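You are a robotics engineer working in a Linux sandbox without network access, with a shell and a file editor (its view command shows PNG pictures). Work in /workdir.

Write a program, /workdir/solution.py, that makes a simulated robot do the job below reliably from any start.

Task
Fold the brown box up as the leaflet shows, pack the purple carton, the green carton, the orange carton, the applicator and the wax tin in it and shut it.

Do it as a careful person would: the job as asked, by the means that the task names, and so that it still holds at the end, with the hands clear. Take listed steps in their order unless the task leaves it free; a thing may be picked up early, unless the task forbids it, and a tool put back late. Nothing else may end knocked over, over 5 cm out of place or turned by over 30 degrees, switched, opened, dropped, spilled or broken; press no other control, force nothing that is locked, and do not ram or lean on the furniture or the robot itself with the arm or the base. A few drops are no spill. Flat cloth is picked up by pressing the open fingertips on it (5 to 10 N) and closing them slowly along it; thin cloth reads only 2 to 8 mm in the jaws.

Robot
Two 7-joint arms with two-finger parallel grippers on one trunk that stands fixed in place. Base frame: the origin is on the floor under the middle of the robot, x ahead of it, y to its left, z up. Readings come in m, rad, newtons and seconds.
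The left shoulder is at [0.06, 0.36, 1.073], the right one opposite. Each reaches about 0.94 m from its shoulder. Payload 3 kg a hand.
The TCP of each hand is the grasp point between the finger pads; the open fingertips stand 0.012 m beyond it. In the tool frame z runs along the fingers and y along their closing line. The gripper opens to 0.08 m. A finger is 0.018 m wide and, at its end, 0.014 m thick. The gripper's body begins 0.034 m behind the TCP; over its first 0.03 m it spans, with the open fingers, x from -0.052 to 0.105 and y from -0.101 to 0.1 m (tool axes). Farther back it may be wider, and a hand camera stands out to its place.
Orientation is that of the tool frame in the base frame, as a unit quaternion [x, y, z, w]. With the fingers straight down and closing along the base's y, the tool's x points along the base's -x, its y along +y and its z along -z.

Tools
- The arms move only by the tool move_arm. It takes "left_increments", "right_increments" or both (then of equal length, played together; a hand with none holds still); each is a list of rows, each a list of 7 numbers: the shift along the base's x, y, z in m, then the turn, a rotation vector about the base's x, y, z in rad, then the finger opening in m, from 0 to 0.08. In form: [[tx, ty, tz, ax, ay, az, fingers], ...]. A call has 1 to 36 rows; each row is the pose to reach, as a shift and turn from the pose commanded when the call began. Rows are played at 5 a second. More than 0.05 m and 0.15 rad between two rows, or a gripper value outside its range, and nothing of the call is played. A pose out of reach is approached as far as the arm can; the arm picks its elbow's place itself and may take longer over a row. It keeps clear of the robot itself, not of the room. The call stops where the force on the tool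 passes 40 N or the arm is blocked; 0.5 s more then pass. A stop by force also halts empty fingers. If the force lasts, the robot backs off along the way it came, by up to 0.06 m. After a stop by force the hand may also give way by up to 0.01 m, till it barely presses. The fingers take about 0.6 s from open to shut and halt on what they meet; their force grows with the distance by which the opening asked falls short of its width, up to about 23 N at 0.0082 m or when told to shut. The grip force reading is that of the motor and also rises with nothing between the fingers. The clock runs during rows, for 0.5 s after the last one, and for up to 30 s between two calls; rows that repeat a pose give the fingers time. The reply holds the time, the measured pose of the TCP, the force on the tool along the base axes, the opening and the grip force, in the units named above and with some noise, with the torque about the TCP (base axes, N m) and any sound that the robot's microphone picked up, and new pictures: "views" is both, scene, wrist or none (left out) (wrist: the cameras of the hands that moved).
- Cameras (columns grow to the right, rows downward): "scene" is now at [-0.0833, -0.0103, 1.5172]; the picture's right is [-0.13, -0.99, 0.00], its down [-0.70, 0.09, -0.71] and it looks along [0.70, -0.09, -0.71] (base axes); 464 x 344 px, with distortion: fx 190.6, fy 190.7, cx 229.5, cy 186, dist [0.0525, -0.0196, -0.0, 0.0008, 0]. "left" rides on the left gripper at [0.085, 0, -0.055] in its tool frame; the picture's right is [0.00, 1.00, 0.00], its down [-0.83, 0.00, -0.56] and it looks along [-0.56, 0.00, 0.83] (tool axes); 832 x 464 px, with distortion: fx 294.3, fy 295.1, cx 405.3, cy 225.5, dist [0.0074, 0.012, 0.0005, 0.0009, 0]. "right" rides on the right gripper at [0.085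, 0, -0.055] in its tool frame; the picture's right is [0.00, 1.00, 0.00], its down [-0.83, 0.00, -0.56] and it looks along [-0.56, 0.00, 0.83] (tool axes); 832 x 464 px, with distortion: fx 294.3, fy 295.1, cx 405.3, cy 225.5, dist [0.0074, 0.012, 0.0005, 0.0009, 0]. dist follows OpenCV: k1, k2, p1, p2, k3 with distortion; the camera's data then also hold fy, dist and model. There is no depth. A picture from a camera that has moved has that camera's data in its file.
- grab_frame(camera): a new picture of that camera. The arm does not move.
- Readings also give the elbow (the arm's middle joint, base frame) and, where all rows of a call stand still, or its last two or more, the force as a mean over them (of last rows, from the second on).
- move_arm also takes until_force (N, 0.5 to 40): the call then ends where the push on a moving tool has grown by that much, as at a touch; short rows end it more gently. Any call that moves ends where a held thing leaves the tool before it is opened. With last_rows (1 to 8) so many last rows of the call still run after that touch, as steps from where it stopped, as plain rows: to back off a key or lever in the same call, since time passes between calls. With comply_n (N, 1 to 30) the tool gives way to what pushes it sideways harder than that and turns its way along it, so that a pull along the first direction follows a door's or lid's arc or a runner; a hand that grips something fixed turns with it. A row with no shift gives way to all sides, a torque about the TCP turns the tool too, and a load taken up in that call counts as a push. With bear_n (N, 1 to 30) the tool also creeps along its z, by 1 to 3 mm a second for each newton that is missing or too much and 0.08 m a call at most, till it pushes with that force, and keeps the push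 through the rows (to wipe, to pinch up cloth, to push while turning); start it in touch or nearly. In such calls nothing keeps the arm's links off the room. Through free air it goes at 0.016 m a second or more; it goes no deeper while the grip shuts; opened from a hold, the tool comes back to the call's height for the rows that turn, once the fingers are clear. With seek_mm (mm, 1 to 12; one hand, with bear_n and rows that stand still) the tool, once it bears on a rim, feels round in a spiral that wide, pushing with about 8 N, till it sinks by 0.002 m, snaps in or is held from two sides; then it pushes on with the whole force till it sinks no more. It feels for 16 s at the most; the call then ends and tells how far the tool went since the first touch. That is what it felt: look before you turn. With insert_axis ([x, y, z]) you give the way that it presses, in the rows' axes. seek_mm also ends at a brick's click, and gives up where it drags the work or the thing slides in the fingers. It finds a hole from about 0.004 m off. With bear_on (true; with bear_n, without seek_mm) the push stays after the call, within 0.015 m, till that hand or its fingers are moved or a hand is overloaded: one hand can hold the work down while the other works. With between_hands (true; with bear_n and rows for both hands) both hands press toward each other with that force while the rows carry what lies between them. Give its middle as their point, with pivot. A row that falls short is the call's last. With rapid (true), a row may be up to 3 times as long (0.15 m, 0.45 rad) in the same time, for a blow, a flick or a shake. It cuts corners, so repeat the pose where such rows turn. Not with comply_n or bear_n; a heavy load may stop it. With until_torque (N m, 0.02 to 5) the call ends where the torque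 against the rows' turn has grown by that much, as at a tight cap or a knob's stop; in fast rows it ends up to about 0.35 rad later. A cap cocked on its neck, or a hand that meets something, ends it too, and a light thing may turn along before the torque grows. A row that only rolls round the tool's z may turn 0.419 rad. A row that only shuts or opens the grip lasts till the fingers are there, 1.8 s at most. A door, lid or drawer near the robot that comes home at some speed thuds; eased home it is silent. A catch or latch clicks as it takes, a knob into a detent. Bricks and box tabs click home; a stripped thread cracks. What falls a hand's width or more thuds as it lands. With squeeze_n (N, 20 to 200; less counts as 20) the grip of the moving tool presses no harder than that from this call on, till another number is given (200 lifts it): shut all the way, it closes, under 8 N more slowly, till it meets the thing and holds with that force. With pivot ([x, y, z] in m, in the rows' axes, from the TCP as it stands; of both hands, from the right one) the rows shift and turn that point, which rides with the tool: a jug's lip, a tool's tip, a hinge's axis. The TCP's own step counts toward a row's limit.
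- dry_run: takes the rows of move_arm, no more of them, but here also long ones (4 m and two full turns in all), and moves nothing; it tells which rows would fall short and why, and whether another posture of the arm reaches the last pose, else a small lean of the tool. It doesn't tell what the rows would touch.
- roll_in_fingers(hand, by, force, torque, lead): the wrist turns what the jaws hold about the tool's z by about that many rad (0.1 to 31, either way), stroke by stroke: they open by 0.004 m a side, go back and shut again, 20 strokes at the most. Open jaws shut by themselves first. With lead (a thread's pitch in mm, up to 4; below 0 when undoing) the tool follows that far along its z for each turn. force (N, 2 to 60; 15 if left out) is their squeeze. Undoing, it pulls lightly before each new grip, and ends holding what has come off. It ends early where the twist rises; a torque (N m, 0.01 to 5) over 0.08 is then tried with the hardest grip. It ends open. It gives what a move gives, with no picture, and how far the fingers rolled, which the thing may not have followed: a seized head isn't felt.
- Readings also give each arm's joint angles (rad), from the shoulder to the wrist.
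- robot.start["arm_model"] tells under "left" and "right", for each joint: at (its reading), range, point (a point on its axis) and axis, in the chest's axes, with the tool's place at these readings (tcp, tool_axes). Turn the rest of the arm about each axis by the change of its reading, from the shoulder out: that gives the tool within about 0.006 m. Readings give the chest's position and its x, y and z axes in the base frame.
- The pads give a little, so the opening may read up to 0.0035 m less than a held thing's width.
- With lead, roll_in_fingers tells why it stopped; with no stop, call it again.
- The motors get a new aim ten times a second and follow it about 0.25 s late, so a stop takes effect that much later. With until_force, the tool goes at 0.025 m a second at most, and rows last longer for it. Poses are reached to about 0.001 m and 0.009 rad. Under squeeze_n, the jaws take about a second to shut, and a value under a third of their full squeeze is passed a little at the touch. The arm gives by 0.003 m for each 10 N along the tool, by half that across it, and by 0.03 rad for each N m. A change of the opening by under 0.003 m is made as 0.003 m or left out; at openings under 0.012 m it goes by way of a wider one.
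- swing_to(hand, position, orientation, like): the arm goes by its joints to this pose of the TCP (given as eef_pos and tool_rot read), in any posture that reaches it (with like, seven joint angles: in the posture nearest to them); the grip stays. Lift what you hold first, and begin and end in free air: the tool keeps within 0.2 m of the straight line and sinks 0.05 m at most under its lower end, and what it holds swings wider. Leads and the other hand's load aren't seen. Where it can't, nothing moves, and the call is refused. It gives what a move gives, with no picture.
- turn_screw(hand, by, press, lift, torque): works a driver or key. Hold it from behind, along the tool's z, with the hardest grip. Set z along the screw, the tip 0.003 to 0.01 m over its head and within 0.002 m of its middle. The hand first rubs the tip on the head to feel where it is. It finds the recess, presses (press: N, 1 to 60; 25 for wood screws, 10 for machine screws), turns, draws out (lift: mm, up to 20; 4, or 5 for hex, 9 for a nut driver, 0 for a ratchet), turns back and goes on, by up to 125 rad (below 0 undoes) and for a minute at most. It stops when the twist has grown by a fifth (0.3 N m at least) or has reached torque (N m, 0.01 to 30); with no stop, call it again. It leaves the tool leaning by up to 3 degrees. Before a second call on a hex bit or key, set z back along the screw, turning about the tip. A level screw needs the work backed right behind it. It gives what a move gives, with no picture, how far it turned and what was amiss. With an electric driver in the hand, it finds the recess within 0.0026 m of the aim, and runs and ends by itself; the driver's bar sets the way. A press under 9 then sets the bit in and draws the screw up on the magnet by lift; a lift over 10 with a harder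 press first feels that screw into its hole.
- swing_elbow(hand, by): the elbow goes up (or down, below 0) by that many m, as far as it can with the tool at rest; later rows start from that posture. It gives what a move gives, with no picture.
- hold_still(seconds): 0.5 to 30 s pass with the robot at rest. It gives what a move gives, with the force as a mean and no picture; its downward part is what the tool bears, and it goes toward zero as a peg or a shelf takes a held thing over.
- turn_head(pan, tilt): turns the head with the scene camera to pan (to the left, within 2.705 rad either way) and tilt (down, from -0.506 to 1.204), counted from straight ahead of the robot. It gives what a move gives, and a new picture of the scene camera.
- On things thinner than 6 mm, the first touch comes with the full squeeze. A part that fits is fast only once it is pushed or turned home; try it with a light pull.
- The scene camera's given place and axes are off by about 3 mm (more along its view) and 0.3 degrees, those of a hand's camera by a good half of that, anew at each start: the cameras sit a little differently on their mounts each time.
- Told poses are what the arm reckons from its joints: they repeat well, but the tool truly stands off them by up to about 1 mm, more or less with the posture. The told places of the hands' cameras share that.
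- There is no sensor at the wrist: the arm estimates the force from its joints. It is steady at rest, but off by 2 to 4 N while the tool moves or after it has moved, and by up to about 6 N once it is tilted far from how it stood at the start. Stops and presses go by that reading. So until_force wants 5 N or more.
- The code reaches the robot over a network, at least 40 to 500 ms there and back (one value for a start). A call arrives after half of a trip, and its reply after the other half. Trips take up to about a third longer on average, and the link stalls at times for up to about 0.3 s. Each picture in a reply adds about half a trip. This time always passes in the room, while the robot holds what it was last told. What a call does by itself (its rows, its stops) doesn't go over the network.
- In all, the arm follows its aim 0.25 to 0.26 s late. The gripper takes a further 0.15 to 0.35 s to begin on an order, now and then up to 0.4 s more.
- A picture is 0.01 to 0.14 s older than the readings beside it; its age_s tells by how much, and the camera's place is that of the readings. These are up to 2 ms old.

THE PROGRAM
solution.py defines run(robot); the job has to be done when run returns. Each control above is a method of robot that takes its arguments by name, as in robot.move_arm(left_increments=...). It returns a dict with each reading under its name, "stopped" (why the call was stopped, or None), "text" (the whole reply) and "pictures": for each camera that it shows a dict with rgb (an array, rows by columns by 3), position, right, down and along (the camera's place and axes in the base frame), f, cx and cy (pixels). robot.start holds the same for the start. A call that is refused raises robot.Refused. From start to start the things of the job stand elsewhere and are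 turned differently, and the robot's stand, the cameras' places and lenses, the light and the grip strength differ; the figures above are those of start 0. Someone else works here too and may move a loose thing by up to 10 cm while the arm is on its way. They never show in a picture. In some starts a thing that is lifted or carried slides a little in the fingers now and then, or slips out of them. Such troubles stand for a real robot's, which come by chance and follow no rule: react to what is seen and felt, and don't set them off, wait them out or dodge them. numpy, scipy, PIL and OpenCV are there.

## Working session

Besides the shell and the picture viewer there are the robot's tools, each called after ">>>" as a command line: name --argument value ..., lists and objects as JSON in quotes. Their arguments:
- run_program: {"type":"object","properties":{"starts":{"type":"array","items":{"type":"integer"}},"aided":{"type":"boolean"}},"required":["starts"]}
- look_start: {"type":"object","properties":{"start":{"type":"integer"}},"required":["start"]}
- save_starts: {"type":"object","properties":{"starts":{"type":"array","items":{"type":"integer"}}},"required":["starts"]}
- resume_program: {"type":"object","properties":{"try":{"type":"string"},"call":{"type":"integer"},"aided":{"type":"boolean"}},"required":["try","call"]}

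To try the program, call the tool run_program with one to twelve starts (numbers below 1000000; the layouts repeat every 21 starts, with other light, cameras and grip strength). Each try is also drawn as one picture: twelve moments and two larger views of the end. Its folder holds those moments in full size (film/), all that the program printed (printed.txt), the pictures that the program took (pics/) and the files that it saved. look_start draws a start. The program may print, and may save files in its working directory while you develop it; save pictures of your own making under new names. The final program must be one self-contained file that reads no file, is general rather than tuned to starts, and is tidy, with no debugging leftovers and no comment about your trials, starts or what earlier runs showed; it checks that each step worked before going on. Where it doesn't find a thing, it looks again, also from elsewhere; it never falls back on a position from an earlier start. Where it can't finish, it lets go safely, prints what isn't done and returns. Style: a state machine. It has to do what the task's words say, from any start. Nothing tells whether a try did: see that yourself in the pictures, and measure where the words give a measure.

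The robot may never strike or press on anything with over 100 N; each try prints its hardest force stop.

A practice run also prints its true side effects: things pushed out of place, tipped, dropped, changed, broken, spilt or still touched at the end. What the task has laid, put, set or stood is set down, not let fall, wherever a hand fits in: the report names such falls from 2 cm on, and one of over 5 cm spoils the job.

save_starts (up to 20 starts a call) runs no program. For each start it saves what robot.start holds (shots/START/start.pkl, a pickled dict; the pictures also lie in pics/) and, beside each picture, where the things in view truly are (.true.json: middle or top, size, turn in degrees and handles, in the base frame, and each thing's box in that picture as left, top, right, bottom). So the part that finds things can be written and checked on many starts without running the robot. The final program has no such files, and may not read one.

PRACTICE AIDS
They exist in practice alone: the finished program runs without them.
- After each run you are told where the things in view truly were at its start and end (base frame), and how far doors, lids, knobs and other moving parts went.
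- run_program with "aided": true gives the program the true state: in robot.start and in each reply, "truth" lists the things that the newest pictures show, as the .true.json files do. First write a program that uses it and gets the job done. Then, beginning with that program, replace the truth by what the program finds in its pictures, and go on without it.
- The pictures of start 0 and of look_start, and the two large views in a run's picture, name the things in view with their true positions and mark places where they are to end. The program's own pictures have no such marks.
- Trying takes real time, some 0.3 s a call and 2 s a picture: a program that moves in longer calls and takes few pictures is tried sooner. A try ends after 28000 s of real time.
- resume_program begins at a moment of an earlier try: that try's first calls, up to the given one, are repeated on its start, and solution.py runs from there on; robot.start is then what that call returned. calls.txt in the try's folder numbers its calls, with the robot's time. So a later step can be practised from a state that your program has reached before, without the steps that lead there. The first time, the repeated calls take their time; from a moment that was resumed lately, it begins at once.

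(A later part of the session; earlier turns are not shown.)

```bash
cd /workdir; cat dev/steps.py; cat dev/lid.py
```

```text
def hold(J, h, X, Y, cam, g=70, n=20, pitch=0):
    """presses the sheet on the table with both fingertips, and keeps pressing"""
    A, B = J.A, J.B; c = B.v(*cam, 0); R = R_axes(-UP * cosd(pitch) - c * sind(pitch), x=c); z = 3 + 8 * sind(pitch)
    A.travel(h, B.p(X, Y, z + 9), R, g / 1000, z=0.86)
    A.sync(h)
    A.go(h, B.p(X, Y, z + 1.5), R, step=0.003)
    depth = 1.5 + 0.42 * n
    A.rel(h, [[-0.0001 * n * s, 0, -depth * s / 1000, 0, 0, 0, g / 1000] for s in np.linspace(0.125, 1, 8)])
    f = A.force(h)[2]
    ok = A.rel(h, [[0, 0, 0, 0, 0, 0, g / 1000]] * 3, bear_n=n, bear_on=True)
    print('  hold', h, round(f), A.force(h).round(0), J.B.inv(A.tip(h)))
    return ok
def unhold(J, h, z=0.1):
    A = J.A; g = A.open[h]
    A.rel(h, [[0, 0, v, 0, 0, 0, g] for v in [0.005, 0.012] + list(np.arange(0.04, z + 0.001, 0.04))])
def sweep_ear(J, h, sx, sy, top=148, cam=1):
    """the outer finger folds the ear while the inner one keeps the side wall from tipping"""
    A, B = J.A, J.B; side = angle('RS' if sx > 0 else 'LS')
    def pose(centre, turn, z=16):
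        return B.p(sx * centre[0], sy * centre[1], z), R_axes(-UP, x=B.v(cam * cosd(turn), -cam * sx * sy * sind(turn), 0))
    def backed(turn, x):
        return pose(np.array([x, 38]) + 47 * np.array([sind(turn), cosd(turn)]), turn)
    def at(phi, gap=0.0):
        e = np.array([-sind(phi), cosd(phi)]); m = np.array([-cosd(phi), -sind(phi)])
        x = 101.5 + 20 * cosd(side + 6 * cosd(phi))
        p = np.array([x, 88.5]) + 42 * e - (9 * abs(m[0]) + 7 * abs(m[1]) + 1.5 + gap) * m
        return pose(p - [0, 47], 0)
    if not A.travel(h, *backed(42, 85), 0.08, z=0.85): return False
    way = [backed(t, 85 + 8 * min(1, (42 - t) / 25)) for t in np.linspace(42, -8, 14)]
    ok = A.play({h: way + [at(p) for p in np.linspace(52, top, 13)]}, views='wrist'); J.seen(f"  ear {A.force('left').round()}", 'RS LS RFE LFE RBE LBE')
    t, R = at(0.6 * (top - 14) - 8, 4)
    A.play({h: [at(p) for p in np.linspace(top - 15, 0.6 * (top - 14) - 8, 4)] + [(t, R), (t + UP * 0.09, R)]}, views='wrist'); J.seen('ear', 'RS LS RFE LFE RBE LBE')
    return ok
def park(J, h):
    s = 1 if h == 'left' else -1
    J.A.travel(h, np.array([0.5, 0.36 if s > 0 else -0.5, 0.98]), R_axes(-UP, x=[0, s, 0]), z=0.9)
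def ears(J):
    park(J, 'right')
    hold(J, 'left', 65, -155, (1, 0), 66, 18)
    if not (sweep_ear(J, 'right', 1, 1, 125) and sweep_ear(J, 'right', -1, 1, 125) and sweep_ear(J, 'right', -1, -1, cam=-1)): return False
    unhold(J, 'left')
    hold(J, 'right', 0, 170, (0, 1), 80, 18)
    return sweep_ear(J, 'left', 1, -1)

FRONT = 'FW WT IW RS LS RFE LFE'
def tab():
    f, w, i = ANG['FW'], ANG['WT'], ANG['IW']
    return 'tab %.1f %.1f' % (53 * -cosd(f) - 7 * cosd(f + w) - 54.5 * cosd(f + w + i) - 91.5, 1.5 + 53 * sind(f) + 7 * sind(f + w) + 54.5 * sind(f + w + i))
def pull_front(J, h='left', X=0, top=80):
    A, B = J.A, J.B; H = Hinge(B, (X, -91.5, 0), (0, -1, 0), (1, 0, 0)); a0 = angle('IW') + ANG['FW']
    def at(th, a, s=39):
        return H.p(53 * cosd(th) + s * cosd(a), 1.5 + 53 * sind(th) + s * sind(a)), H.R(a - 90)
    A.sync(h)
    A.play({h: A.over(h, *at(0, a0, 85), 0.88) + [(*at(0, a0, 80), 0.04), at(0, a0)]}, step=0.02)
    A.shift(h, [0, 0, 0], 0.0); print('  gap', A.gap(h))
    a1 = 100
    A.play({h: [at(t, a0 + (a1 - a0) * min(1, t / 50)) for t in np.linspace(0, top, 20)[1:]]}, views='wrist'); J.seen(f'  pull {A.force(h).round()}', FRONT)
    A.play({h: [at(t, a1 - (top - t) * 0.4) for t in np.linspace(top, 42, 5)[1:]]})
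    a = a1 - (top - 42) * 0.4
    A.play({h: [(*at(42, a), 0.04), at(42, a), at(42, a), at(42, a, 85)]}, views='wrist'); J.seen('pull', FRONT)
def roll_front(J, h='left', X=0):
    A, B = J.A, J.B; H = Hinge(B, (X, -91.5, 0), (0, -1, 0), (1, 0, 0)); th0 = ANG['FW']; a0 = angle('IW') + th0
    def pose(u, z, psi, g):
        """inner finger's inner tip corner at u, z"""
        return H.p(u + g / 2 * cosd(psi), z + g / 2 * sind(psi)), H.R(psi), g / 1000
    def push(th, a, psi, g, r=34):
        p = np.array([53 * cosd(th) + r * cosd(a) + 1.5 * sind(a), 1.5 + 53 * sind(th) + r * sind(a) - 1.5 * cosd(a)])
        p += 14 * np.array([cosd(psi), sind(psi)]) * np.clip((190 + psi - a) / 20, 0, 1)
        return pose(*p, psi, g)
    t, R, g = push(th0, a0, -22, 50); t = t + H.u * 0.012
    A.travel(h, t, R, g, z=0.89)
    segs = [[push(th0 + (85 - th0) * s, a0 + (125 - a0) * s, -22 - 20 * s, 50) for s in np.linspace(0, 1, 8)],
            [push(86, 140, -42, 56), push(88, 155, -42, 52), pose(-34, 62, -40, 48)],
            [pose(-36, 54, -36, 46)], [pose(-35, 46, -28, 41)], [pose(-31, 36, -15, 34)],
            [pose(-25, 29, -5, 27), pose(-19, 25, 0, 21)], [pose(-15, 22, 0, 17), pose(-12, 20, 0, 13)], [pose(-9, 20, 0, 9), pose(-8, 20, 0, 0)]]
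    for i, seg in enumerate(segs):
        if i == 6: unhold(J, 'right')
        ok = A.play({h: seg}, step=0.005, views='wrist'); truth(A.last); J.seen(f'  roll {A.force(h).round()} g {A.gap(h):.1f} gf {A.grip(h):.0f} {tab()} {extra(A.last)}', FRONT)
        if not ok: return
    A.shift(h, [0, 0, 0], 0.04); A.shift(h, [0, 0, 0], views='wrist'); J.seen('roll', FRONT)
def hold_ears(J, h='right', n=16):
    """the palm bears on the back ears, which keeps the sides upright and the box still"""
    A, B = J.A, J.B; R = R_axes(-UP, x=B.v(0, 1, 0))
    A.travel(h, B.p(0, 117, 18), R, 0.03, z=0.87)
    A.sync(h)
    A.go(h, B.p(0, 117, 0), R, step=0.002, views='wrist'); J.seen(f'  palm {A.force(h).round()} {J.B.inv(A.tip(h))}', 'RS LS RBE LBE')
    ok = A.rel(h, [[0, 0, 0, 0, 0, 0, 0.03]] * 5, bear_n=n, bear_on=True, views='wrist'); J.seen(f'  palm {A.force(h).round()} {J.B.inv(A.tip(h))}', 'RS LS RBE LBE')
    return ok

BACK = 'BW LID FL RW LW RBE LBE RS LS'
def lid_point(B, tb, tl, X, l, r=0):
    """point l along the lid and r below it"""
    a = tb + tl
    return B.p(X, 91.5 + 53 * cosd(tb) + l * cosd(a) - r * sind(a), 1.5 + 53 * sind(tb) + l * sind(a) + r * cosd(a))
def hold_side(J, Y, pitch=18):
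    A, B = J.A, J.B; R = R_axes(B.v(0, sind(pitch), -cosd(pitch)), x=B.v(0, -1, 0)); z = R.apply([0, 0, 1])
    t = B.p(101.5, Y, 26 + max(0, pitch - 18))
    A.sync('left')
    A.play({'left': A.over('left', t - z * 0.05, R, 0.87) + [(t - z * 0.045, R, 0.03), (t, R)]}, step=0.02)
    A.shift('left', [0, 0, 0], 0.0); A.shift('left', [0, 0, -0.0015])
    print('  side gap', A.gap('left'), A.force('left').round())
def drop_side(J):
    A = J.A; t, R = A.aim('left'); z = R.apply([0, 0, 1])
    A.play({'left': [(t + UP * 0.0015, R, 0.03), (t + UP * 0.0015, R), (t + UP * 0.0015, R), (t - z * 0.05, R)]}, step=0.02)
def lift_back(J, top=50):
    A, B = J.A, J.B; f = ANG['FL']
    def at(tb, s=20, tl=0):
        a = tb + tl + f
        return lid_point(B, tb, tl, -35, 172.5 + s * cosd(f), s * sind(f)), R_axes(B.v(0, -cosd(a), -sind(a)), x=B.v(-1, 0, 0))
    A.sync('right')
    A.play({'right': A.over('right', *at(0, 70), 0.87) + [(*at(0, 65), 0.03), at(0)]}, step=0.02)
    A.shift('right', [0, 0, 0], 0.0); print('  gap', A.gap('right'))
    for a, b in ((0, 24), (24, top)):
        ok = A.play({'right': [at(t) for t in np.linspace(a, b, 10)[1:]]}, views='wrist'); truth(A.last); truth(J.r.grab_frame(camera='scene'), f"  lift {b} {A.force('right').round()} {A.force('left').round()}", BACK)
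        if not ok: break
    s = 0.6 * (top - 24) - 6
    A.play({'right': [at(t) for t in np.linspace(b, s, 6)[1:]]})
    A.play({'right': [(*at(s), 0.03), at(s), at(s), at(s, 70)]}, views='wrist'); J.seen('lift', BACK)
def tuck_ear(J, sx, top=160):
    """closed fingers fold a back ear further in"""
    A, B = J.A, J.B; R = R_axes(-UP, x=B.v(0, 1, 0)); name = 'RBE' if sx > 0 else 'LBE'
    def at(phi, gap=0.0, z=30):
        e = np.array([-sind(phi), cosd(phi)]); m = np.array([-cosd(phi), -sind(phi)])
        p = np.array([101.5, 88.5]) + 38 * e - (14 * abs(m[0]) + 9 * abs(m[1]) + 1.5 + gap) * m
        return B.p(sx * p[0], p[1], z), R
    s = ANG[name] - 18
    A.travel('right', *at(s), 0.0, z=0.84)
    ok = A.play({'right': [at(p) for p in np.linspace(s, top, 18)]}, views='wrist'); J.seen(f"  tuck {A.force('right').round()}", BACK)
    A.play({'right': [at(p) for p in np.linspace(top - 12, 76, 6)] + [at(76, z=85)]}, views='wrist'); J.seen('tuck', BACK)
    return ok
def push_pose(B, a, X=0, g=60):
    tb = min(a, 90); pitch = np.clip((75 - a) * 0.35, 0, 18)
    R = R_axes(B.v(0, -sind(pitch), -cosd(pitch)), x=B.v(0, 1, 0))
    if a < 90: p = lid_point(B, tb, 0, X, 174, -1.5) + R.apply([0, 0, 0.014])
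    else: p = lid_point(B, 90, a - 90, X, 160, -1.5)
    return p + R.apply([0.009, 0, 0]), R, g / 1000
def raise_back(J, top=100):
    A, B = J.A, J.B; a0 = ANG['BW'] + ANG['LID']
    t, R, g = push_pose(B, a0); t = t + B.v(0, 0.015, -0.004)
    A.travel('right', t, R, g, z=0.95)
    cuts = [a0, 45, 70, 88, top]
    for a, b in zip(cuts, cuts[1:]):
        ok = A.play({'right': [push_pose(B, t) for t in np.linspace(a, b, 7)]}, views='wrist'); truth(A.last); truth(J.r.grab_frame(camera='scene'), f"  push {b} {A.force('right').round()} {A.force('left').round()}", BACK)
        if not ok: break
    t, R, g = push_pose(B, 42); t = t + B.v(0, 0.015, 0)
    A.play({'right': [push_pose(B, t) for t in np.linspace(b, 42, 10)] + [(t, R), (t + UP * 0.09, R)]}, views='wrist'); J.see('back', BACK)
def straddle(B, a, X, l=150, r=30, g=66):
    """upright right hand: one fingertip on the lid, the other beside the far wing with its corner at X"""
    beta = 180 - a
    dy = min((r + 1.5) / max(sind(beta), 0.01), g * cosd(20)) * np.clip((a - 92) / 28, 0, 1)
    l1 = np.interp(a, [90, 120], [160, l - dy * cosd(beta)])
    dx = math.sqrt(g * g - dy * dy); e = np.array([-dx, -dy, 0]) / g; t = np.array([dy, -dx, 0]) / g
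    p = lid_point(B, 90, a - 90, X + dx, l1, -1.5) + B.v(*(e * g / 2 - 9 * t)) / 1000
    return p, R_axes(-UP, x=B.v(*-t)), g / 1000
def poke(B, a, X, l=145, r=28):
    """slanted left fingers with their tip's edge at X beside the near wing"""
    R = R_axes(B.v(-sind(55), 0, -cosd(55)), x=UP)
    return lid_point(B, 90, a - 90, X, l, r) - R.apply([0.009, 0, 0]), R, 0.0
def both(J, tag):
    A = J.A; truth(A.last); T = truth(J.r.grab_frame(camera='scene')); b = THINGS['brown box']
    print(tag, A.force('right').round(), A.force('left').round(), ' '.join(f'{k}={ANG[k]:.0f}' for k in 'BW LID FL RW LW'.split()), J.B.inv(b['centre']), b['yaw'], b['tilt'])
def shut(J):
    A, B = J.A, J.B; a0 = ANG['BW'] + ANG['LID']
    hold_side(J, -55, 24)
    t, R, g = push_pose(B, a0, -95, 66); t = t + B.v(0, 0.015, -0.004)
    A.travel('right', t, R, g, z=0.97)
    A.play({'right': [push_pose(B, a, -95, 66) for a in np.linspace(a0, 89.9, 14)] + [straddle(B, a, -130) for a in np.linspace(92, 128, 13)]}, views='wrist'); both(J, 'a128')
    drop_side(J); both(J, 'free')
    t, R = A.aim('left'); t1, R1, _ = poke(B, 128, 160)
    A.play({'left': [(t + B.v(0.06, -0.02, 0.01), R, 0.0), (t1 + B.v(0.01, -0.02, -0.01), R1), (t1, R1)]})
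    A.play({'left': [poke(B, 128, 130)]}, views='wrist'); both(J, 'ready')
    xs = np.linspace(130, 94, 10)
    A.play({'right': [straddle(B, 128, -x) for x in xs], 'left': [poke(B, 128, x) for x in xs]}, views='wrist'); both(J, 'squeezed')
    for a, b in ((128, 140), (140, 153)):
        s = np.linspace(a, b, 7)[1:]
        ok = A.play({'right': [straddle(B, a, -94) for a in s], 'left': [poke(B, a, 94) for a in s]}, views='wrist'); both(J, f'a{b}')
        if not ok or min(ANG['RW'], ANG['LW']) < 80: return
    xs = np.linspace(94, 116, 5)
    A.play({'right': [straddle(B, 153, -x) for x in xs], 'left': [poke(B, 153, x) for x in xs]}, views='wrist'); both(J, 'let go')
    for a, b in ((153, 163), (163, 169), (169, 180)):
        ok = A.play({'right': [straddle(B, a, -116) for a in np.linspace(a, b, 7)[1:]]}, views='wrist'); both(J, f'a{b}')
        if not ok or A.force('right')[2] > 12: break
    A.shift('right', [0, 0, 0.03], step=0.005); A.shift('right', [0, 0, 0.1], views='wrist'); both(J, 'up')
```

```bash
cd /workdir; cat dev/pack.py; cat dev/exp.py; cat dev/viz.py; cat dev/b.sh
```

```text
GOODS = {'purple carton': (75, 28, 26), 'green carton': (70, 40, 18), 'orange carton': (80, 26, 20), 'applicator': (70, 32, 22), 'wax tin': (45, 45, 20)}
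PLACES = {'purple carton': (-52, -31), 'green carton': (-44, 0), 'orange carton': (0, -29), 'applicator': (50, -33), 'wax tin': (40, 42)}
PLACES = {'purple carton': (-52, 33), 'green carton': (-46, -38), 'orange carton': (2, 30), 'applicator': (52, 36), 'wax tin': (36, -42)}
PLACES = {'purple carton': (-52, -31), 'green carton': (48, 38), 'orange carton': (-2, -29), 'applicator': (50, -36), 'wax tin': (-40, 42)}
def hand_points(g):
    P = [(x, y, 47) for x in (-24, 0, 24) for y in np.linspace(-103, 103, 19)]
    P += [(x, y, h) for x, h in ((-52, 57), (70, 62), (108, 62)) for y in (-17, 17)]
    P += [(x, s * (g / 2 + y), h) for x in (-9, 9) for s in (-1, 1) for y, h in ((0, 0), (14, 0), (26, 32))]
    return np.array(P) * [0.001, 0.001, -0.001]
def clearance(P, blocks):
    """least height of the points over whatever stands under them"""
    top = np.full(len(P), TABLE)
    for c, yaw, size, z in blocks:
        q = Rot.from_euler('z', -yaw).apply(P - [c[0], c[1], 0])
        top = np.where((abs(q[:, 0]) < size[0] / 2 + 0.002) & (abs(q[:, 1]) < size[1] / 2 + 0.002), np.maximum(top, z), top)
    return (P[:, 2] - top).min()
def blocks(but):
    out = []
    for n, t in THINGS.items():
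        if n != but and n in GOODS: out.append((t['centre'], D(t['yaw']), t['size'], t['centre'][2] + t['size'][2] / 2))
        if 'tray' in n: out.append((t['centre'], D(t['yaw']), (0.13, 0.32), 0.745))
    return out
def grasp(h, name, most):
    t = THINGS[name]; L, W, Hh = GOODS[name]; c = np.array(t['centre']); foot = c[2] - Hh / 2000
    if h == 'right' and c[1] > 0.07: return None
    mid = -1.45 if h == 'left' else 1.3; Bs = blocks(name)
    if name == 'wax tin': turns = [(y, 0) for y in range(0, 360, 15)]
    else: turns = [(t['yaw'] + y + k, k) for y in (0, 180) for k in ((0, -15, 15, -30, 30, -40, 40) if most else (0,))]
    ways = [(pitch + 2 * abs(roll) + up + 0.6 * abs(skew) + 4 * abs(wrap(D(yaw + 180) - mid)), yaw, skew, pitch, roll, up) for yaw, skew in turns for pitch in range(0, most + 1, 5)
            for roll in ([0] if name == 'wax tin' or not most else range(-15, 16, 3)) for up in (9, 12) if abs(wrap(D(yaw + 180) - mid)) < 2.6]
    for cost, yaw, skew, pitch, roll, up in sorted(ways):
        R = Rot.from_euler('ZYX', [yaw, -pitch, 0], degrees=True) * R_axes(-UP, x=[1, 0, 0]) * Rot.from_euler('x', roll, degrees=True)
        tip = np.array([c[0], c[1], foot + up / 1000]) + R.apply([0, 0, 0.004 * sind(pitch)])
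        g = W / cosd(skew) + 18 * abs(math.tan(D(skew))) + 14
        if stretch(h, tip, R) < 0.714 and clearance(tip + R.apply(hand_points(g)), Bs) > 0.002:
            return tip, R, g, pitch, (roll, skew), tip[2] - foot
def pick(J, h, tip, R, g):
    A = J.A; z = R.apply([0, 0, 1]); A.sync(h)
    way = A.over(h, tip - z * 0.035, R, 0.87); way[-2] = (*way[-2], g / 1000)
    A.play({h: way}); A.go(h, tip, R, step=0.008)
    A.shift(h, [0, 0, 0], 0.0); A.go(h, tip - z * 0.03, R, step=0.01)
    print('  picked', A.gap(h), A.grip(h))
def put(J, h, tip, R, g):
    A = J.A
    A.play({h: A.over(h, tip + UP * 0.06, R, 0.85)}); A.go(h, tip + UP * 0.006, R, step=0.015)
    A.go(h, tip - UP * 0.0005, R, step=0.0015)
    print('  put', A.force(h).round(), A.gap(h))
    A.play({h: [(tip, R, g / 1000)] * 3 + [(tip - R.apply([0, 0, 0.03]), R), (tip + UP * 0.11, R)]}, step=0.03, views='wrist'); truth(A.last)
def pack(J):
    A = J.A
    todo = [n for n in GOODS if max(abs(J.B.inv(THINGS[n]['centre'])[:2])) > 90]
    for i in range(len(todo)):
        J.see(); B = J.B
        name = next(n for n in todo if grasp('right', n, 0) or grasp('left', n, 45)); todo.remove(name); L, W, Hh = GOODS[name]
        G = grasp('right', name, 0)
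        if G is None:
            park(J, 'right')
            G = grasp('left', name, 45); print(name, 'fetch', G and G[2:])
            if G is None: continue
            tip, R, g, pitch, roll, up = G
            pick(J, 'left', tip, R, g)
            R = R_axes(B.v(0, sind(pitch), -cosd(pitch)), x=B.v(0, 1, 0)) if pitch > 10 else R_axes(B.v(0, sind(pitch), -cosd(pitch)), x=B.v(0, -1, 0))
            put(J, 'left', B.p(20, -185, up * 1000), R, W + 12); park(J, 'left')
            J.see(); G = grasp('right', name, 0); print('  at', THINGS[name]['centre'], THINGS[name]['yaw'], THINGS[name]['tilt'])
            if G is None: continue
        tip, R, g, pitch, roll, up = G
        pick(J, 'right', tip, R, g)
        put(J, 'right', B.p(*PLACES[name], 3 + up * 1000), R_axes(-UP, x=B.v(0, 1, 0)), W + 6)
        t = THINGS[name]; print(name, B.inv(t['centre']), t['yaw'], t['tilt'])

def run(robot):
    J = Job(robot); A = J.A; J.zt = 0.87; J.verbose = False
    J.see('start')
    shut(J)
    robot.hold_still(seconds=10)
    J.see('end')
import json, numpy as np, cv2
from PIL import Image
def load(path):
    c=json.load(open(path.replace('.png','.json')))
    c={k:(np.array(v) if isinstance(v,list) else v) for k,v in c.items()}
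    c['rgb']=np.array(Image.open(path).convert('RGB'))
    return c
def project(c,P):
    P=np.asarray(P,float)-c['position']
    z=P@c['along']; x=(P@c['right'])/z; y=(P@c['down'])/z
    k1,k2,p1,p2,k3=c.get('dist',np.zeros(5))
    r2=x*x+y*y; s=1+k1*r2+k2*r2*r2+k3*r2**3
    xd=x*s+2*p1*x*y+p2*(r2+2*x*x); yd=y*s+p1*(r2+2*y*y)+2*p2*x*y
    return np.stack([c['f']*xd+c['cx'],c.get('fy',c['f'])*yd+c['cy']],-1)
def ortho(c,o,ex,ey,xr,yr,res):
    xs=np.arange(xr[0],xr[1],res); ys=np.arange(yr[0],yr[1],res)
    X,Y=np.meshgrid(xs,ys)
    P=np.array(o)+X[...,None]*np.array(ex)+Y[...,None]*np.array(ey)
    uv=project(c,P).astype(np.float32)
    return cv2.remap(c['rgb'],uv[...,0],uv[...,1],cv2.INTER_CUBIC)
#!/bin/bash
cd /workdir; cat dev/base2.py dev/fold4.py dev/steps.py dev/lid.py dev/pack.py dev/exp.py > solution.py 2>/dev/null; python3 -c "import ast;ast.parse(open('solution.py').read())"
```

View /workdir/start0/pics/000_scene.png

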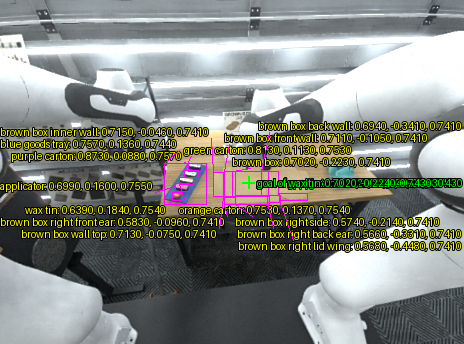

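View /workdir/tmp/all_scene.png

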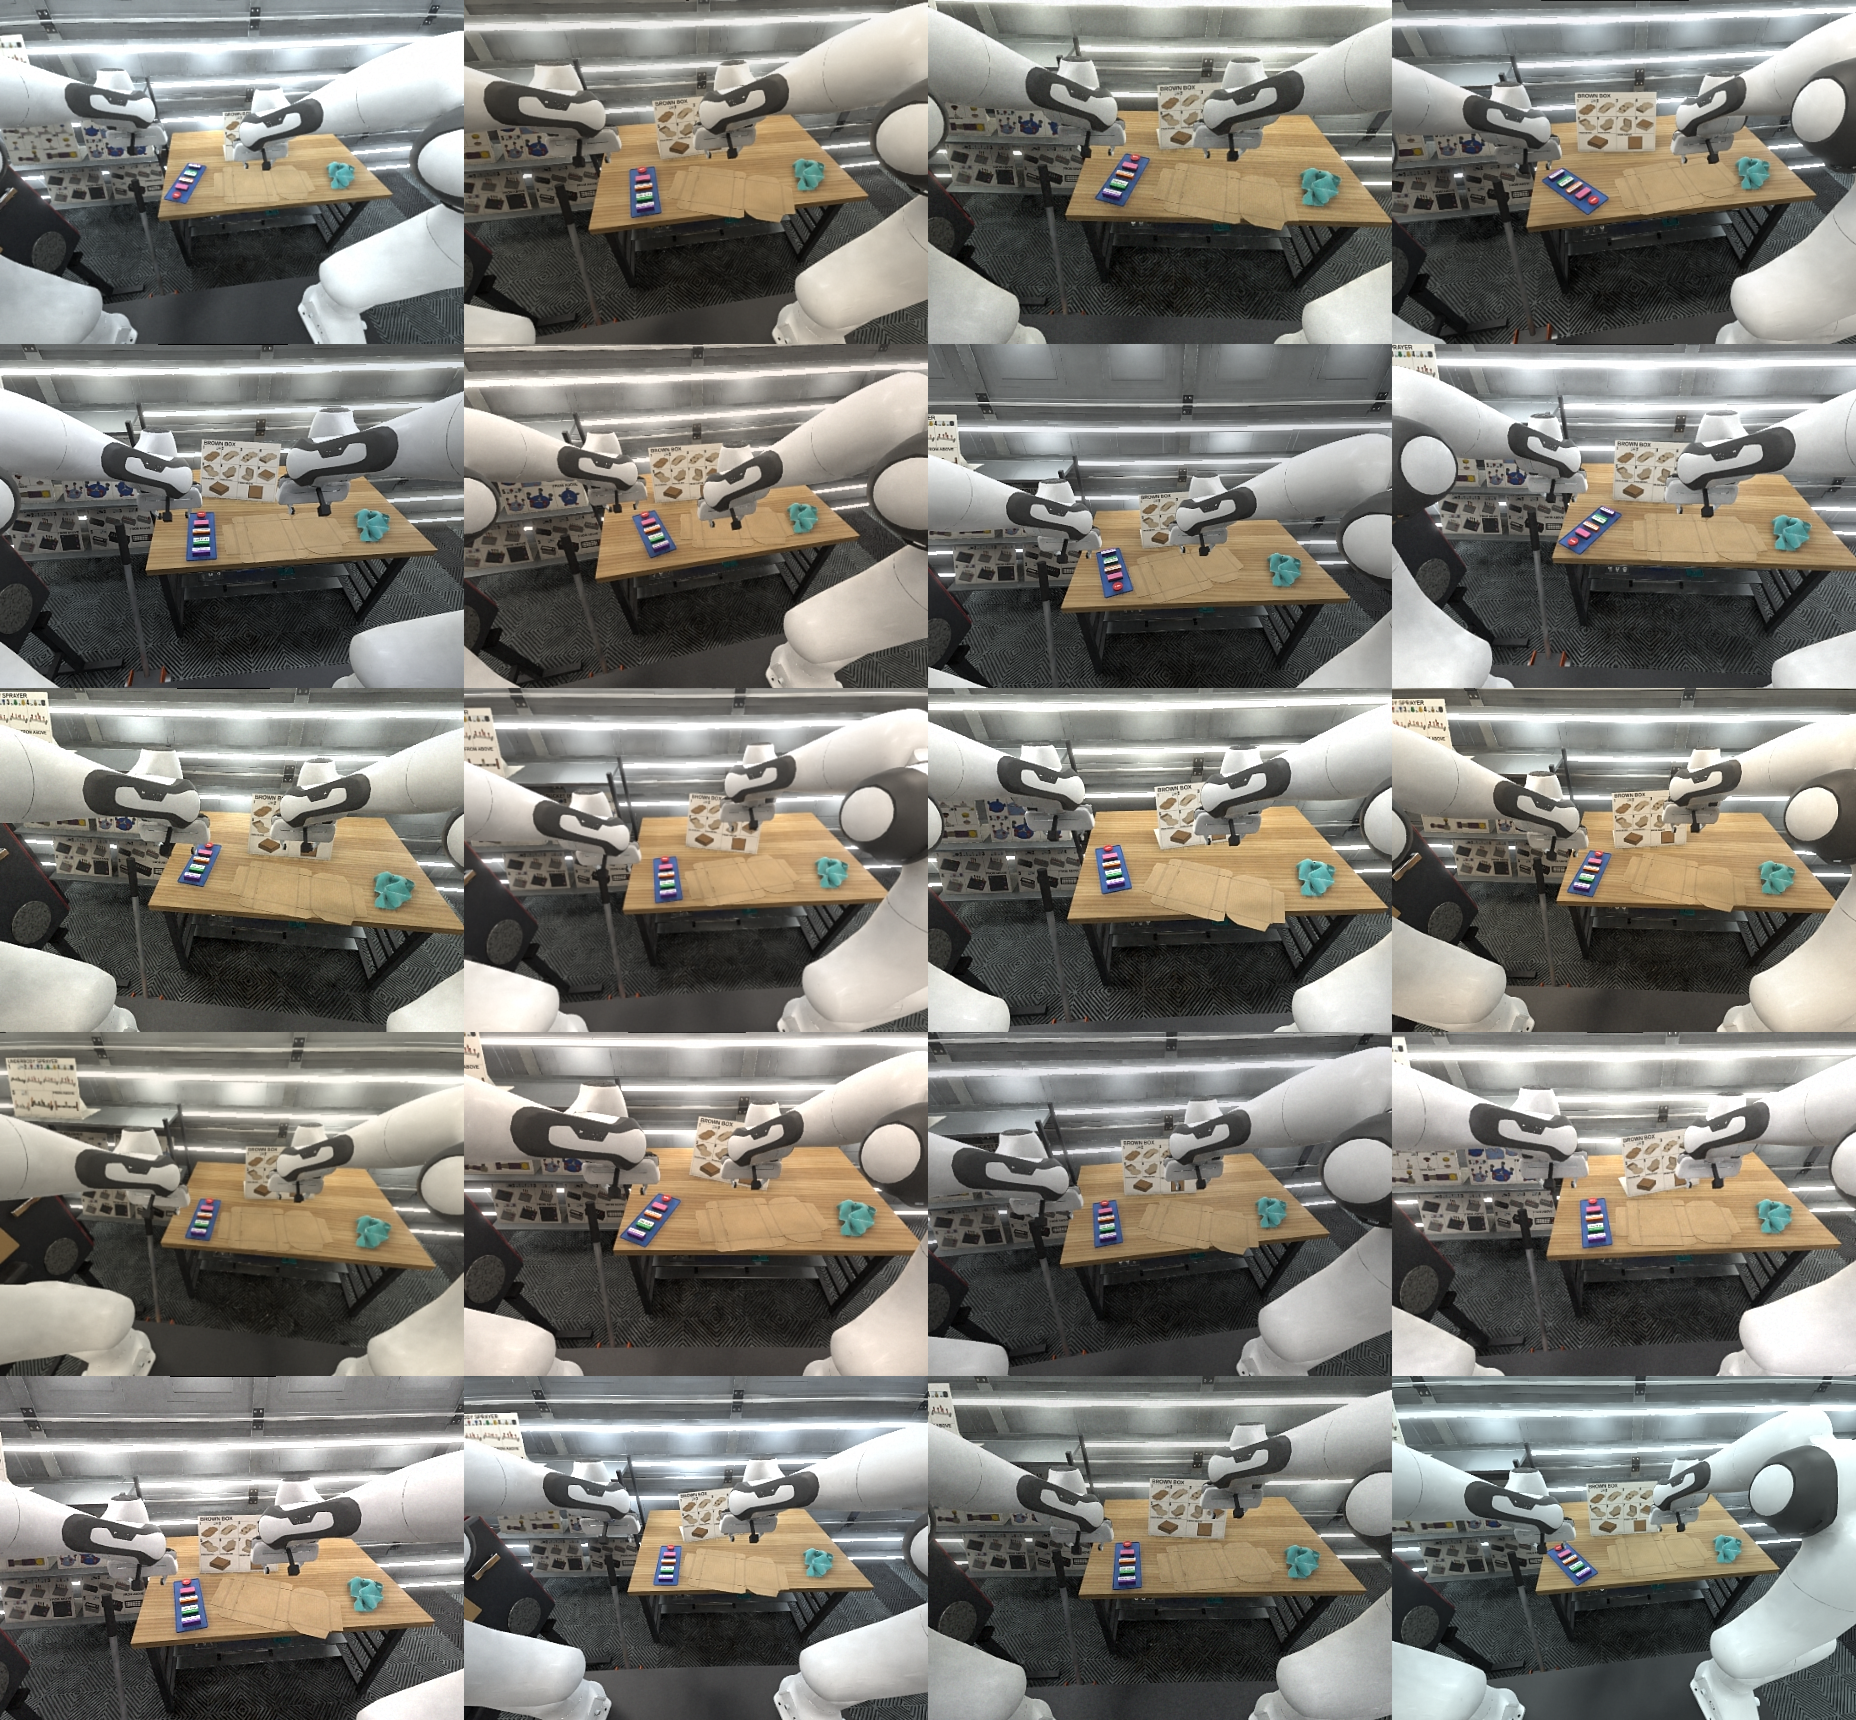

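View /workdir/tmp/all_right.png

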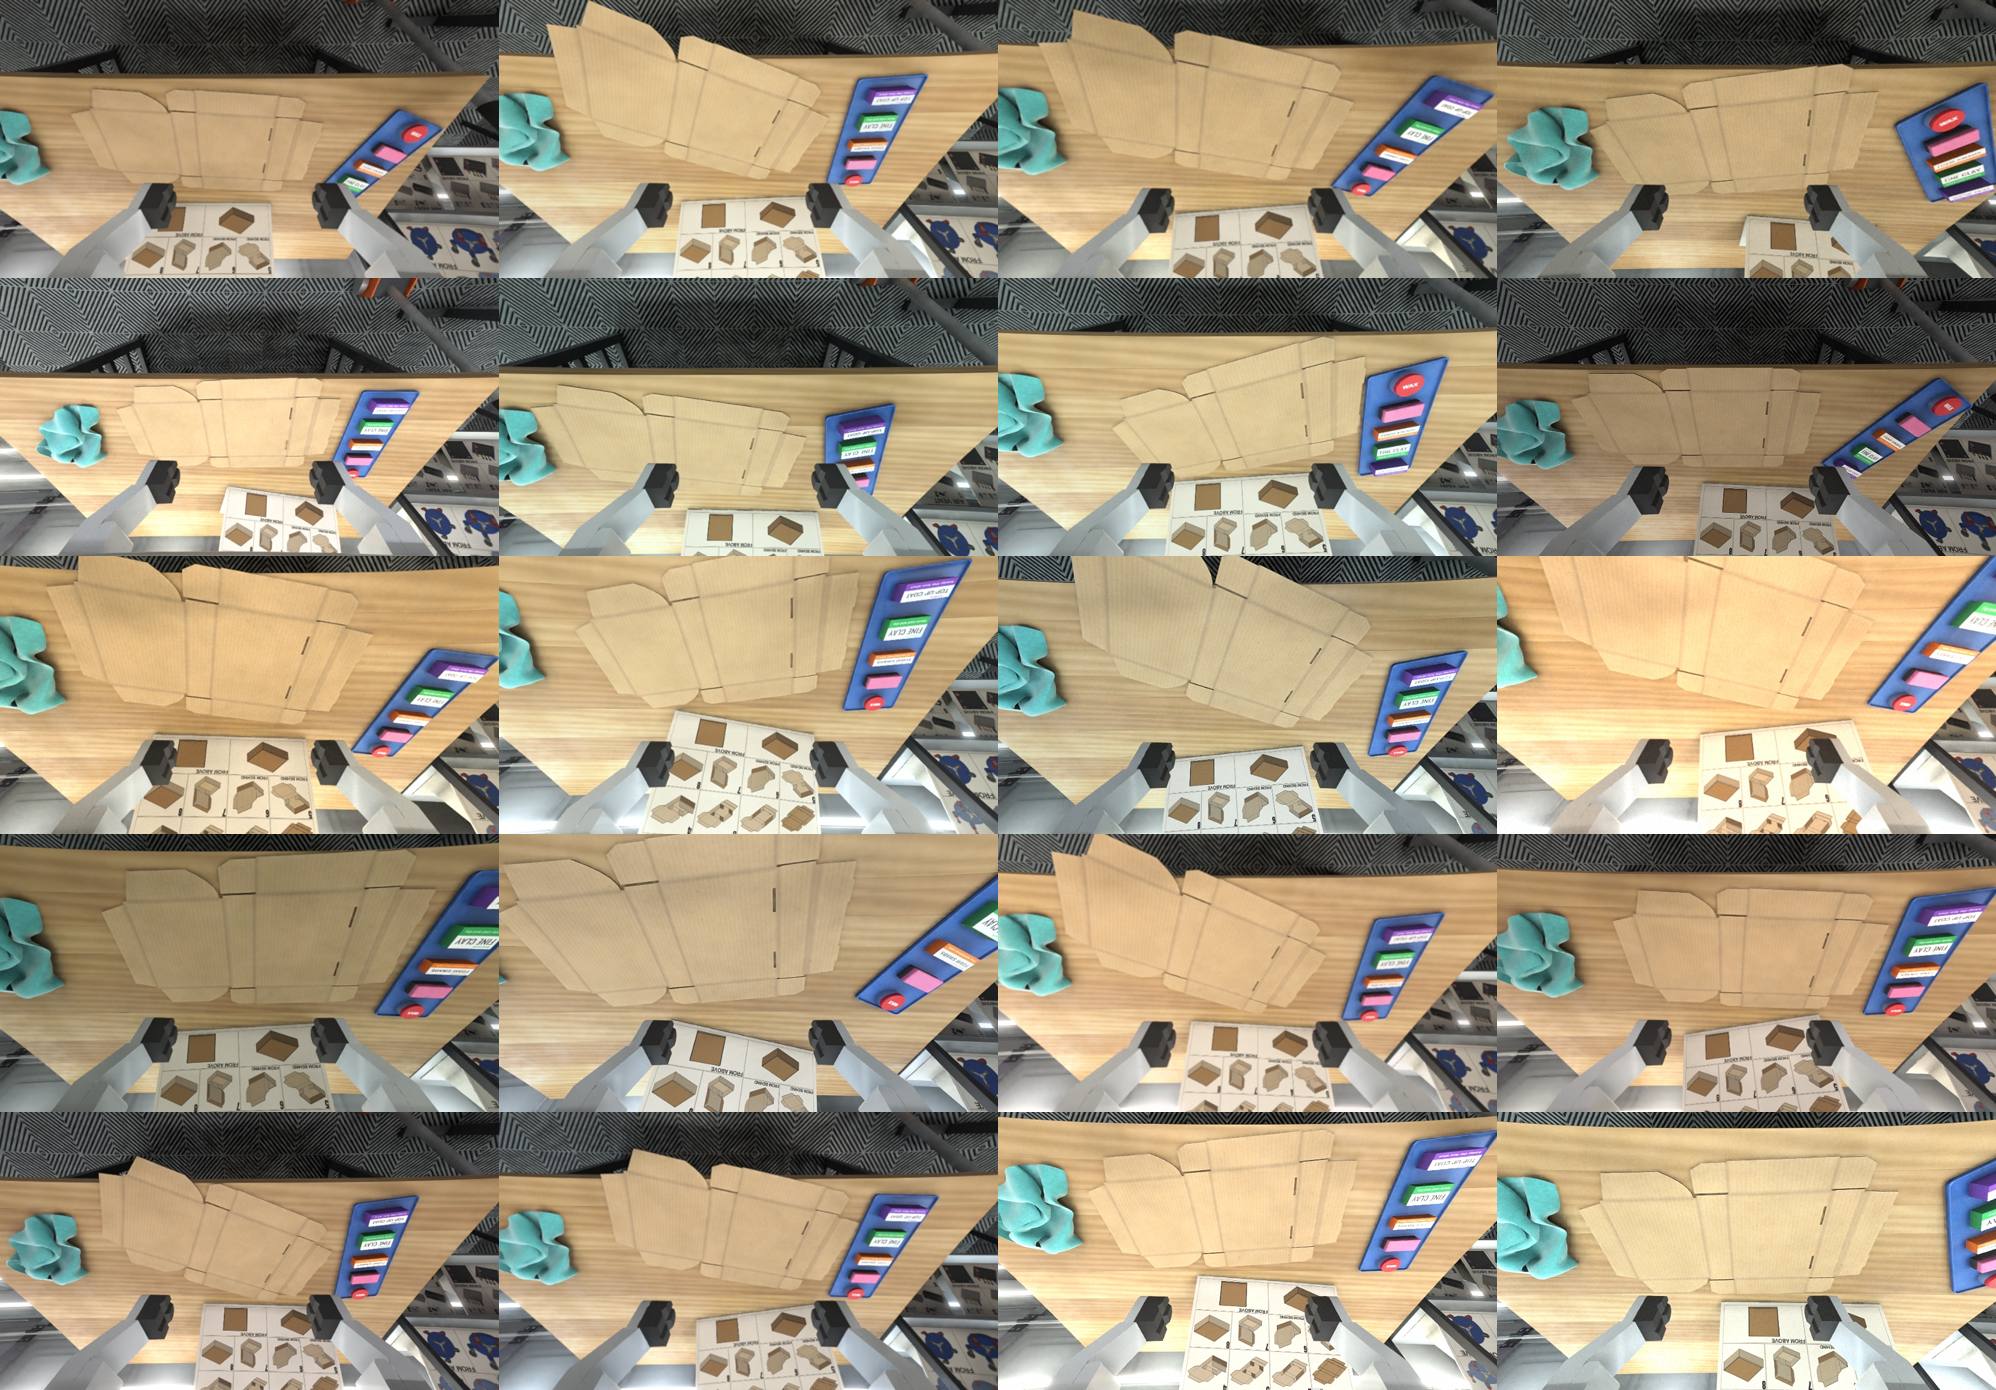

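```bash
cd /workdir; cat tmp/lay.py tmp/room.py tmp/chroma.py; cat dev/m.py dev/c.py; cat shots/5/pics/000_scene.true.json | head -c 5000; ls runs | tail -5; ls runs/061_start0 runs/061_start0/pics | head -60
```

```text
import json,numpy as np,sys,cv2
sys.path.insert(0,'dev'); import viz
tiles=[]
for s in range(20):
    c=viz.load(f'shots/{s}/pics/000_scene.png')
    im=viz.ortho(c,[0,0,.74],[0,-1,0],[-1,0,0],(-.5,.9),(-1.15,-.42),0.0036)
    def px(x,y): return (int((-y+.5)/.0036),int((-x+1.15)/.0036))
    im=np.ascontiguousarray(im)
    for y in (0,-.2,-.4,-.6): cv2.line(im,px(.45,y),px(.50,y),(255,0,0),1)
    for x in (.53,.63,.73,.83,.93): cv2.line(im,px(x,.5),px(x,.45),(255,0,0),1)
    cv2.rectangle(im,px(.53,-.2+.206),px(.73,-.2-.362),(255,0,0),1)
    cv2.putText(im,str(s),(5,20),0,.7,(255,255,0),2)
    tiles.append(im)
M=np.vstack([np.hstack(tiles[i*4:i*4+4]) for i in range(5)])
cv2.imwrite('tmp/a.png',M[...,::-1])
import json,numpy as np,sys,cv2,glob,math
sys.path.insert(0,'dev'); import viz
res=0.002
for s in range(20):
    T={}
    for f in glob.glob(f'shots/{s}/pics/000_*.true.json'):
        for t in json.load(open(f))['things']: T[t['name']]=t
    c=viz.load(f'shots/{s}/pics/000_scene.png')
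    im=viz.ortho(c,[0,0,.74],[0,1,0],[1,0,0],(-.9,.5),(.42,1.1),res).astype(float)
    L=np.log(im+3); a=L[...,0]-L[...,2]
    hsv=cv2.cvtColor(im.astype(np.uint8),cv2.COLOR_RGB2HSV)
    wood=(a>0.3)&(hsv[...,0]<26)&(hsv[...,0]>8)
    g=cv2.GaussianBlur(L.mean(2),(0,0),1); g=np.gradient(g,axis=0)
    pts=[]
    for j in range(100,600,10):
        col=wood[:,j-3:j+4].mean(1)>0.5
        i=next((i for i in range(150) if col[i:i+8].all()),None)
        if i is None: continue
        k=i+np.argmax(g[i:i+16,j-3:j+4].mean(1)); pts.append((-.9+j*res,.42+i*res,.42+k*res))
    pts=np.array(pts)
    from scipy.stats import theilslopes
    p=theilslopes(pts[:,1],pts[:,0]); q=theilslopes(pts[:,2],pts[:,0])
    b=T['brown box']; cx,cy=b['centre'][:2]; yaw=math.radians(b['yaw'])
    edge=q[1]+q[0]*cy
    tr=T.get('blue goods tray')
    if tr is None:
        pu,wa=np.array(T['purple carton']['centre']),np.array(T['wax tin']['centre']); tr={'centre':(pu+wa)/2,'yaw':T['purple carton']['yaw']}
    ty=math.radians(tr['yaw']); u=np.array([math.cos(ty),math.sin(ty)]); v=np.array([-u[1],u[0]])
    P=np.array([np.array(tr['centre'][:2])+u*i+v*j for i in np.linspace(-.065,.065,14) for j in np.linspace(-.16,.16,33)])
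    wx=edge+.11; m=P[:,0]<wx+.11
    teal=(hsv[...,0]>75)&(hsv[...,0]<98)&(hsv[...,1]>70); teal[:int((edge-.42)/res)]=0
    teal=cv2.morphologyEx(teal.astype(np.uint8),cv2.MORPH_OPEN,np.ones((5,5)))
    I,Jj=np.nonzero(teal[:int((wx+.1-.42)/res),:300]); ytow=-.9+Jj.max()*res
    e=cx+0.1545*math.cos(yaw)-(q[1]+q[0]*(cy+.1545*math.sin(yaw)))
    print(s,f"edge {p[1]+p[0]*cy:.3f}/{edge:.3f} slope {math.degrees(q[0]):.1f} box {cx:.3f},{cy:.3f},{(b['yaw'])%360-180:+.0f} e={e*1000:.0f} work x {wx:.3f} y<= {P[m,1].min()-.206:.3f} y>= {ytow+.362:.3f}")
import sys,numpy as np,cv2
from PIL import Image
fs=sys.argv[1:]
rows=[]
for f in fs:
    im=np.array(Image.open(f).convert('RGB').rotate(180)).astype(np.float32)
    L=np.log(cv2.GaussianBlur(im,(0,0),1.0)+2)
    a=L[...,0]-L[...,2]; b=L[...,1]-0.62*L[...,0]-0.38*L[...,2]
    def n(v,w): return np.clip((v-np.median(v[100:400,200:600]))/w*128+128,0,255).astype(np.uint8)
    rows.append(np.hstack([im.astype(np.uint8),np.dstack([n(a,0.25)]*3),np.dstack([n(b,0.05)]*3)]))
M=np.vstack(rows); M=cv2.resize(M,None,fx=0.62,fy=0.62,interpolation=cv2.INTER_AREA)
Image.fromarray(M).save('tmp/a.png')
#!/usr/bin/env python3
"""montage: m.py run idx_cam ... (rot 180 for wrist)"""
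import sys, glob
from PIL import Image, ImageDraw
run=glob.glob(f'/workdir/runs/{sys.argv[1]}_*')[0]
args=sys.argv[2:]
sc=1.0; cols=2
fs=[]
for a in args:
    if a.startswith('s='): sc=float(a[2:])
    elif a.startswith('c='): cols=int(a[2:])
    else: fs+=sorted(glob.glob(f'{run}/pics/{a}*.png'))
W,H=int(832*sc),int(464*sc)
M=Image.new('RGB',(W*min(cols,len(fs)),H*((len(fs)+cols-1)//cols)))
for i,f in enumerate(fs):
    m=Image.open(f).convert('RGB')
    if 'scene' in f:
        w,h=m.size; m=m.crop((w*0.2,h*0.25,w*0.85,h*0.25+w*0.65*464/832))
    else: m=m.rotate(180)
    m=m.resize((W,H),Image.LANCZOS); ImageDraw.Draw(m).text((4,4),f.split('/')[-1],fill=(255,0,0))
    M.paste(m,((i%cols)*W,(i//cols)*H))
M.save('/workdir/tmp/a.png')
#!/usr/bin/env python3
"""c.py RUN t0 t1 -> calls with end time and duration"""
import sys,glob
run=glob.glob(f'/workdir/runs/{sys.argv[1]}_*')[0]
L=[l.split() for l in open(run+'/calls.txt')]; p=0; out=[]
for l in L:
    t=float(l[1])
    if float(sys.argv[2])<=t<=float(sys.argv[3]): out.append(f"{l[0]}:{t:.0f}(+{t-p:.1f}{'' if l[3]=='move_arm' else ' '+l[3]})")
    p=t
print(' '.join(out))
{"time_s": 0.0, "things": [{"name": "brown box", "centre": [0.728, -0.324, 0.741], "size": [0.203, 0.183, 0.003], "yaw": 170.0, "tilt": 0, "foot_top_z": [0.74, 0.743], "box": [238, 173, 277, 195]}, {"name": "purple carton", "centre": [0.627, -0.011, 0.757], "size": [0.075, 0.028, 0.026], "yaw": -76.0, "tilt": 0, "foot_top_z": [0.744, 0.77], "box": [188, 196, 206, 209]}, {"name": "brown box inside", "top": [0.728, -0.326, 0.743], "size": [0.176, 0.146], "yaw": 170.0}, {"name": "green carton", "centre": [0.69, 0.005, 0.753], "size": [0.07, 0.04, 0.018], "yaw": -76.0, "tilt": 0, "foot_top_z": [0.744, 0.762], "box": [184, 189, 201, 200]}, {"name": "orange carton",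 "centre": [0.752, 0.021, 0.754], "size": [0.08, 0.026, 0.02], "yaw": -76.0, "tilt": 0, "foot_top_z": [0.744, 0.764], "box": [180, 180, 197, 191]}, {"name": "applicator", "centre": [0.809, 0.035, 0.755], "size": [0.07, 0.032, 0.022], "yaw": -76.0, "tilt": 0, "foot_top_z": [0.744, 0.766], "box": [177, 173, 192, 183]}, {"name": "wax tin", "centre": [0.872, 0.051, 0.754], "size": [0.046, 0.044, 0.02], "yaw": -76.0, "tilt": 0, "foot_top_z": [0.744, 0.764], "box": [176, 167, 186, 175]}, {"name": "brown box right side", "centre": [0.602, -0.302, 0.741], "moves": "turns", "axis": [0.17, 0.99, 0.0], "pivot": [0.628, -0.307, 0.741], "now": 0.0, "shut_open": [90.0, 0.0], "box": [240, 194, 278, 204]}, {"name": "blue goods tray", "centre": [0.748, 0.02, 0.744], "size": [0.13, 0.32, 0.009], "yaw": -76.0, "tilt": 0, "foot_top_z": [0.74, 0.749], "box": [168, 166, 213, 214]}, {"name": "brown box right front ear", "centre": [0.622, -0.187, 0.741], "handles": [[0.63, -0.165, 0.741]], "moves": "turns", "axis": [0.99, -0.17, 0.0], "pivot": [0.616, -0.215, 0.741], "now": -0.0, "shut_open": [90.0, 0.0], "box": [228, 196, 240, 204]}, {"name": "brown box right back ear", "centre": [0.582, -0.418, 0.741], "handles": [[0.583, -0.441, 0.741]], "moves": "turns", "axis": [-0.99, 0.17, 0.0], "pivot": [0.586, -0.389, 0.741], "now": 0.0, "shut_open": [90.0, 0.0], "box": [277, 194, 290, 203]}, {"name": "brown box front wall", "centre": [0.748, -0.207, 0.741], "moves": "turns", "axis": [0.99, -0.17, 0.0], "pivot": [0.744, -0.234, 0.741], "now": -0.0, "shut_open": [90.0, 0.0], "box": [227, 169, 240, 196]}, {"name": "brown box wall top", "centre": [0.753, -0.178, 0.741], "moves": "turns", "axis": [0.99, -0.17, 0.0], "pivot": [0.753, -0.181, 0.741], "now": -0.0, "shut_open": [90.0, 0.0], "box": [226, 170, 229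, 196]}, {"name": "brown box inner wall", "centre": [0.758, -0.149, 0.741], "handles": [[0.761, -0.131, 0.741]], "moves": "turns", "axis": [0.99, -0.17, 0.0], "pivot": [0.754, -0.175, 0.741], "now": -0.0, "shut_open": [90.0, 0.0], "box": [216, 170, 227, 196]}, {"name": "brown box back wall", "centre": [0.708, -0.44, 0.741], "moves": "turns", "axis": [-0.99, 0.17, 0.0], "pivot": [0.713, -0.414, 0.741], "now": -0.0, "shut_open": [90.0, 0.0], "box": [272, 172, 288, 195]}, {"name": "brown box right lid wing", "centre": [0.573, -0.536, 0.741], "handles": [[0.555, -0.545, 0.741]], "moves": "turns", "axis": [0.17, 0.99, 0.0], "pivot": [0.594, -0.536, 0.741], "now": 0.0, "shut_open": [90.0, 0.0], "box": [289, 193, 322, 200]}]}057_start0
058_start0
059_start0
060_start0
061_start0
runs/061_start0:
calls.txt
film
film.png
pics
printed.txt
solution.py

runs/061_start0/pics:
474_scene.json
474_scene.png
475_scene.json
475_scene.png
480_right.json
480_right.png
481_scene.json
481_scene.png
483_scene.json
483_scene.png
485_left.json
485_left.png
486_scene.json
486_scene.png
487_left.json
487_left.png
487_right.json
487_right.png
488_scene.json
488_scene.png
489_left.json
489_left.png
489_right.json
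489_right.png
490_scene.json
490_scene.png
491_left.json
491_left.png
491_right.json
491_right.png
492_scene.json
492_scene.png
493_left.json
493_left.png
493_right.json
493_right.png
494_scene.json
494_scene.png
495_right.json
495_right.png
496_scene.json
496_scene.png
497_right.json
497_right.png
498_scene.json
498_scene.png
499_right.json
499_right.png
500_scene.json
500_scene.png
502_right.json
```

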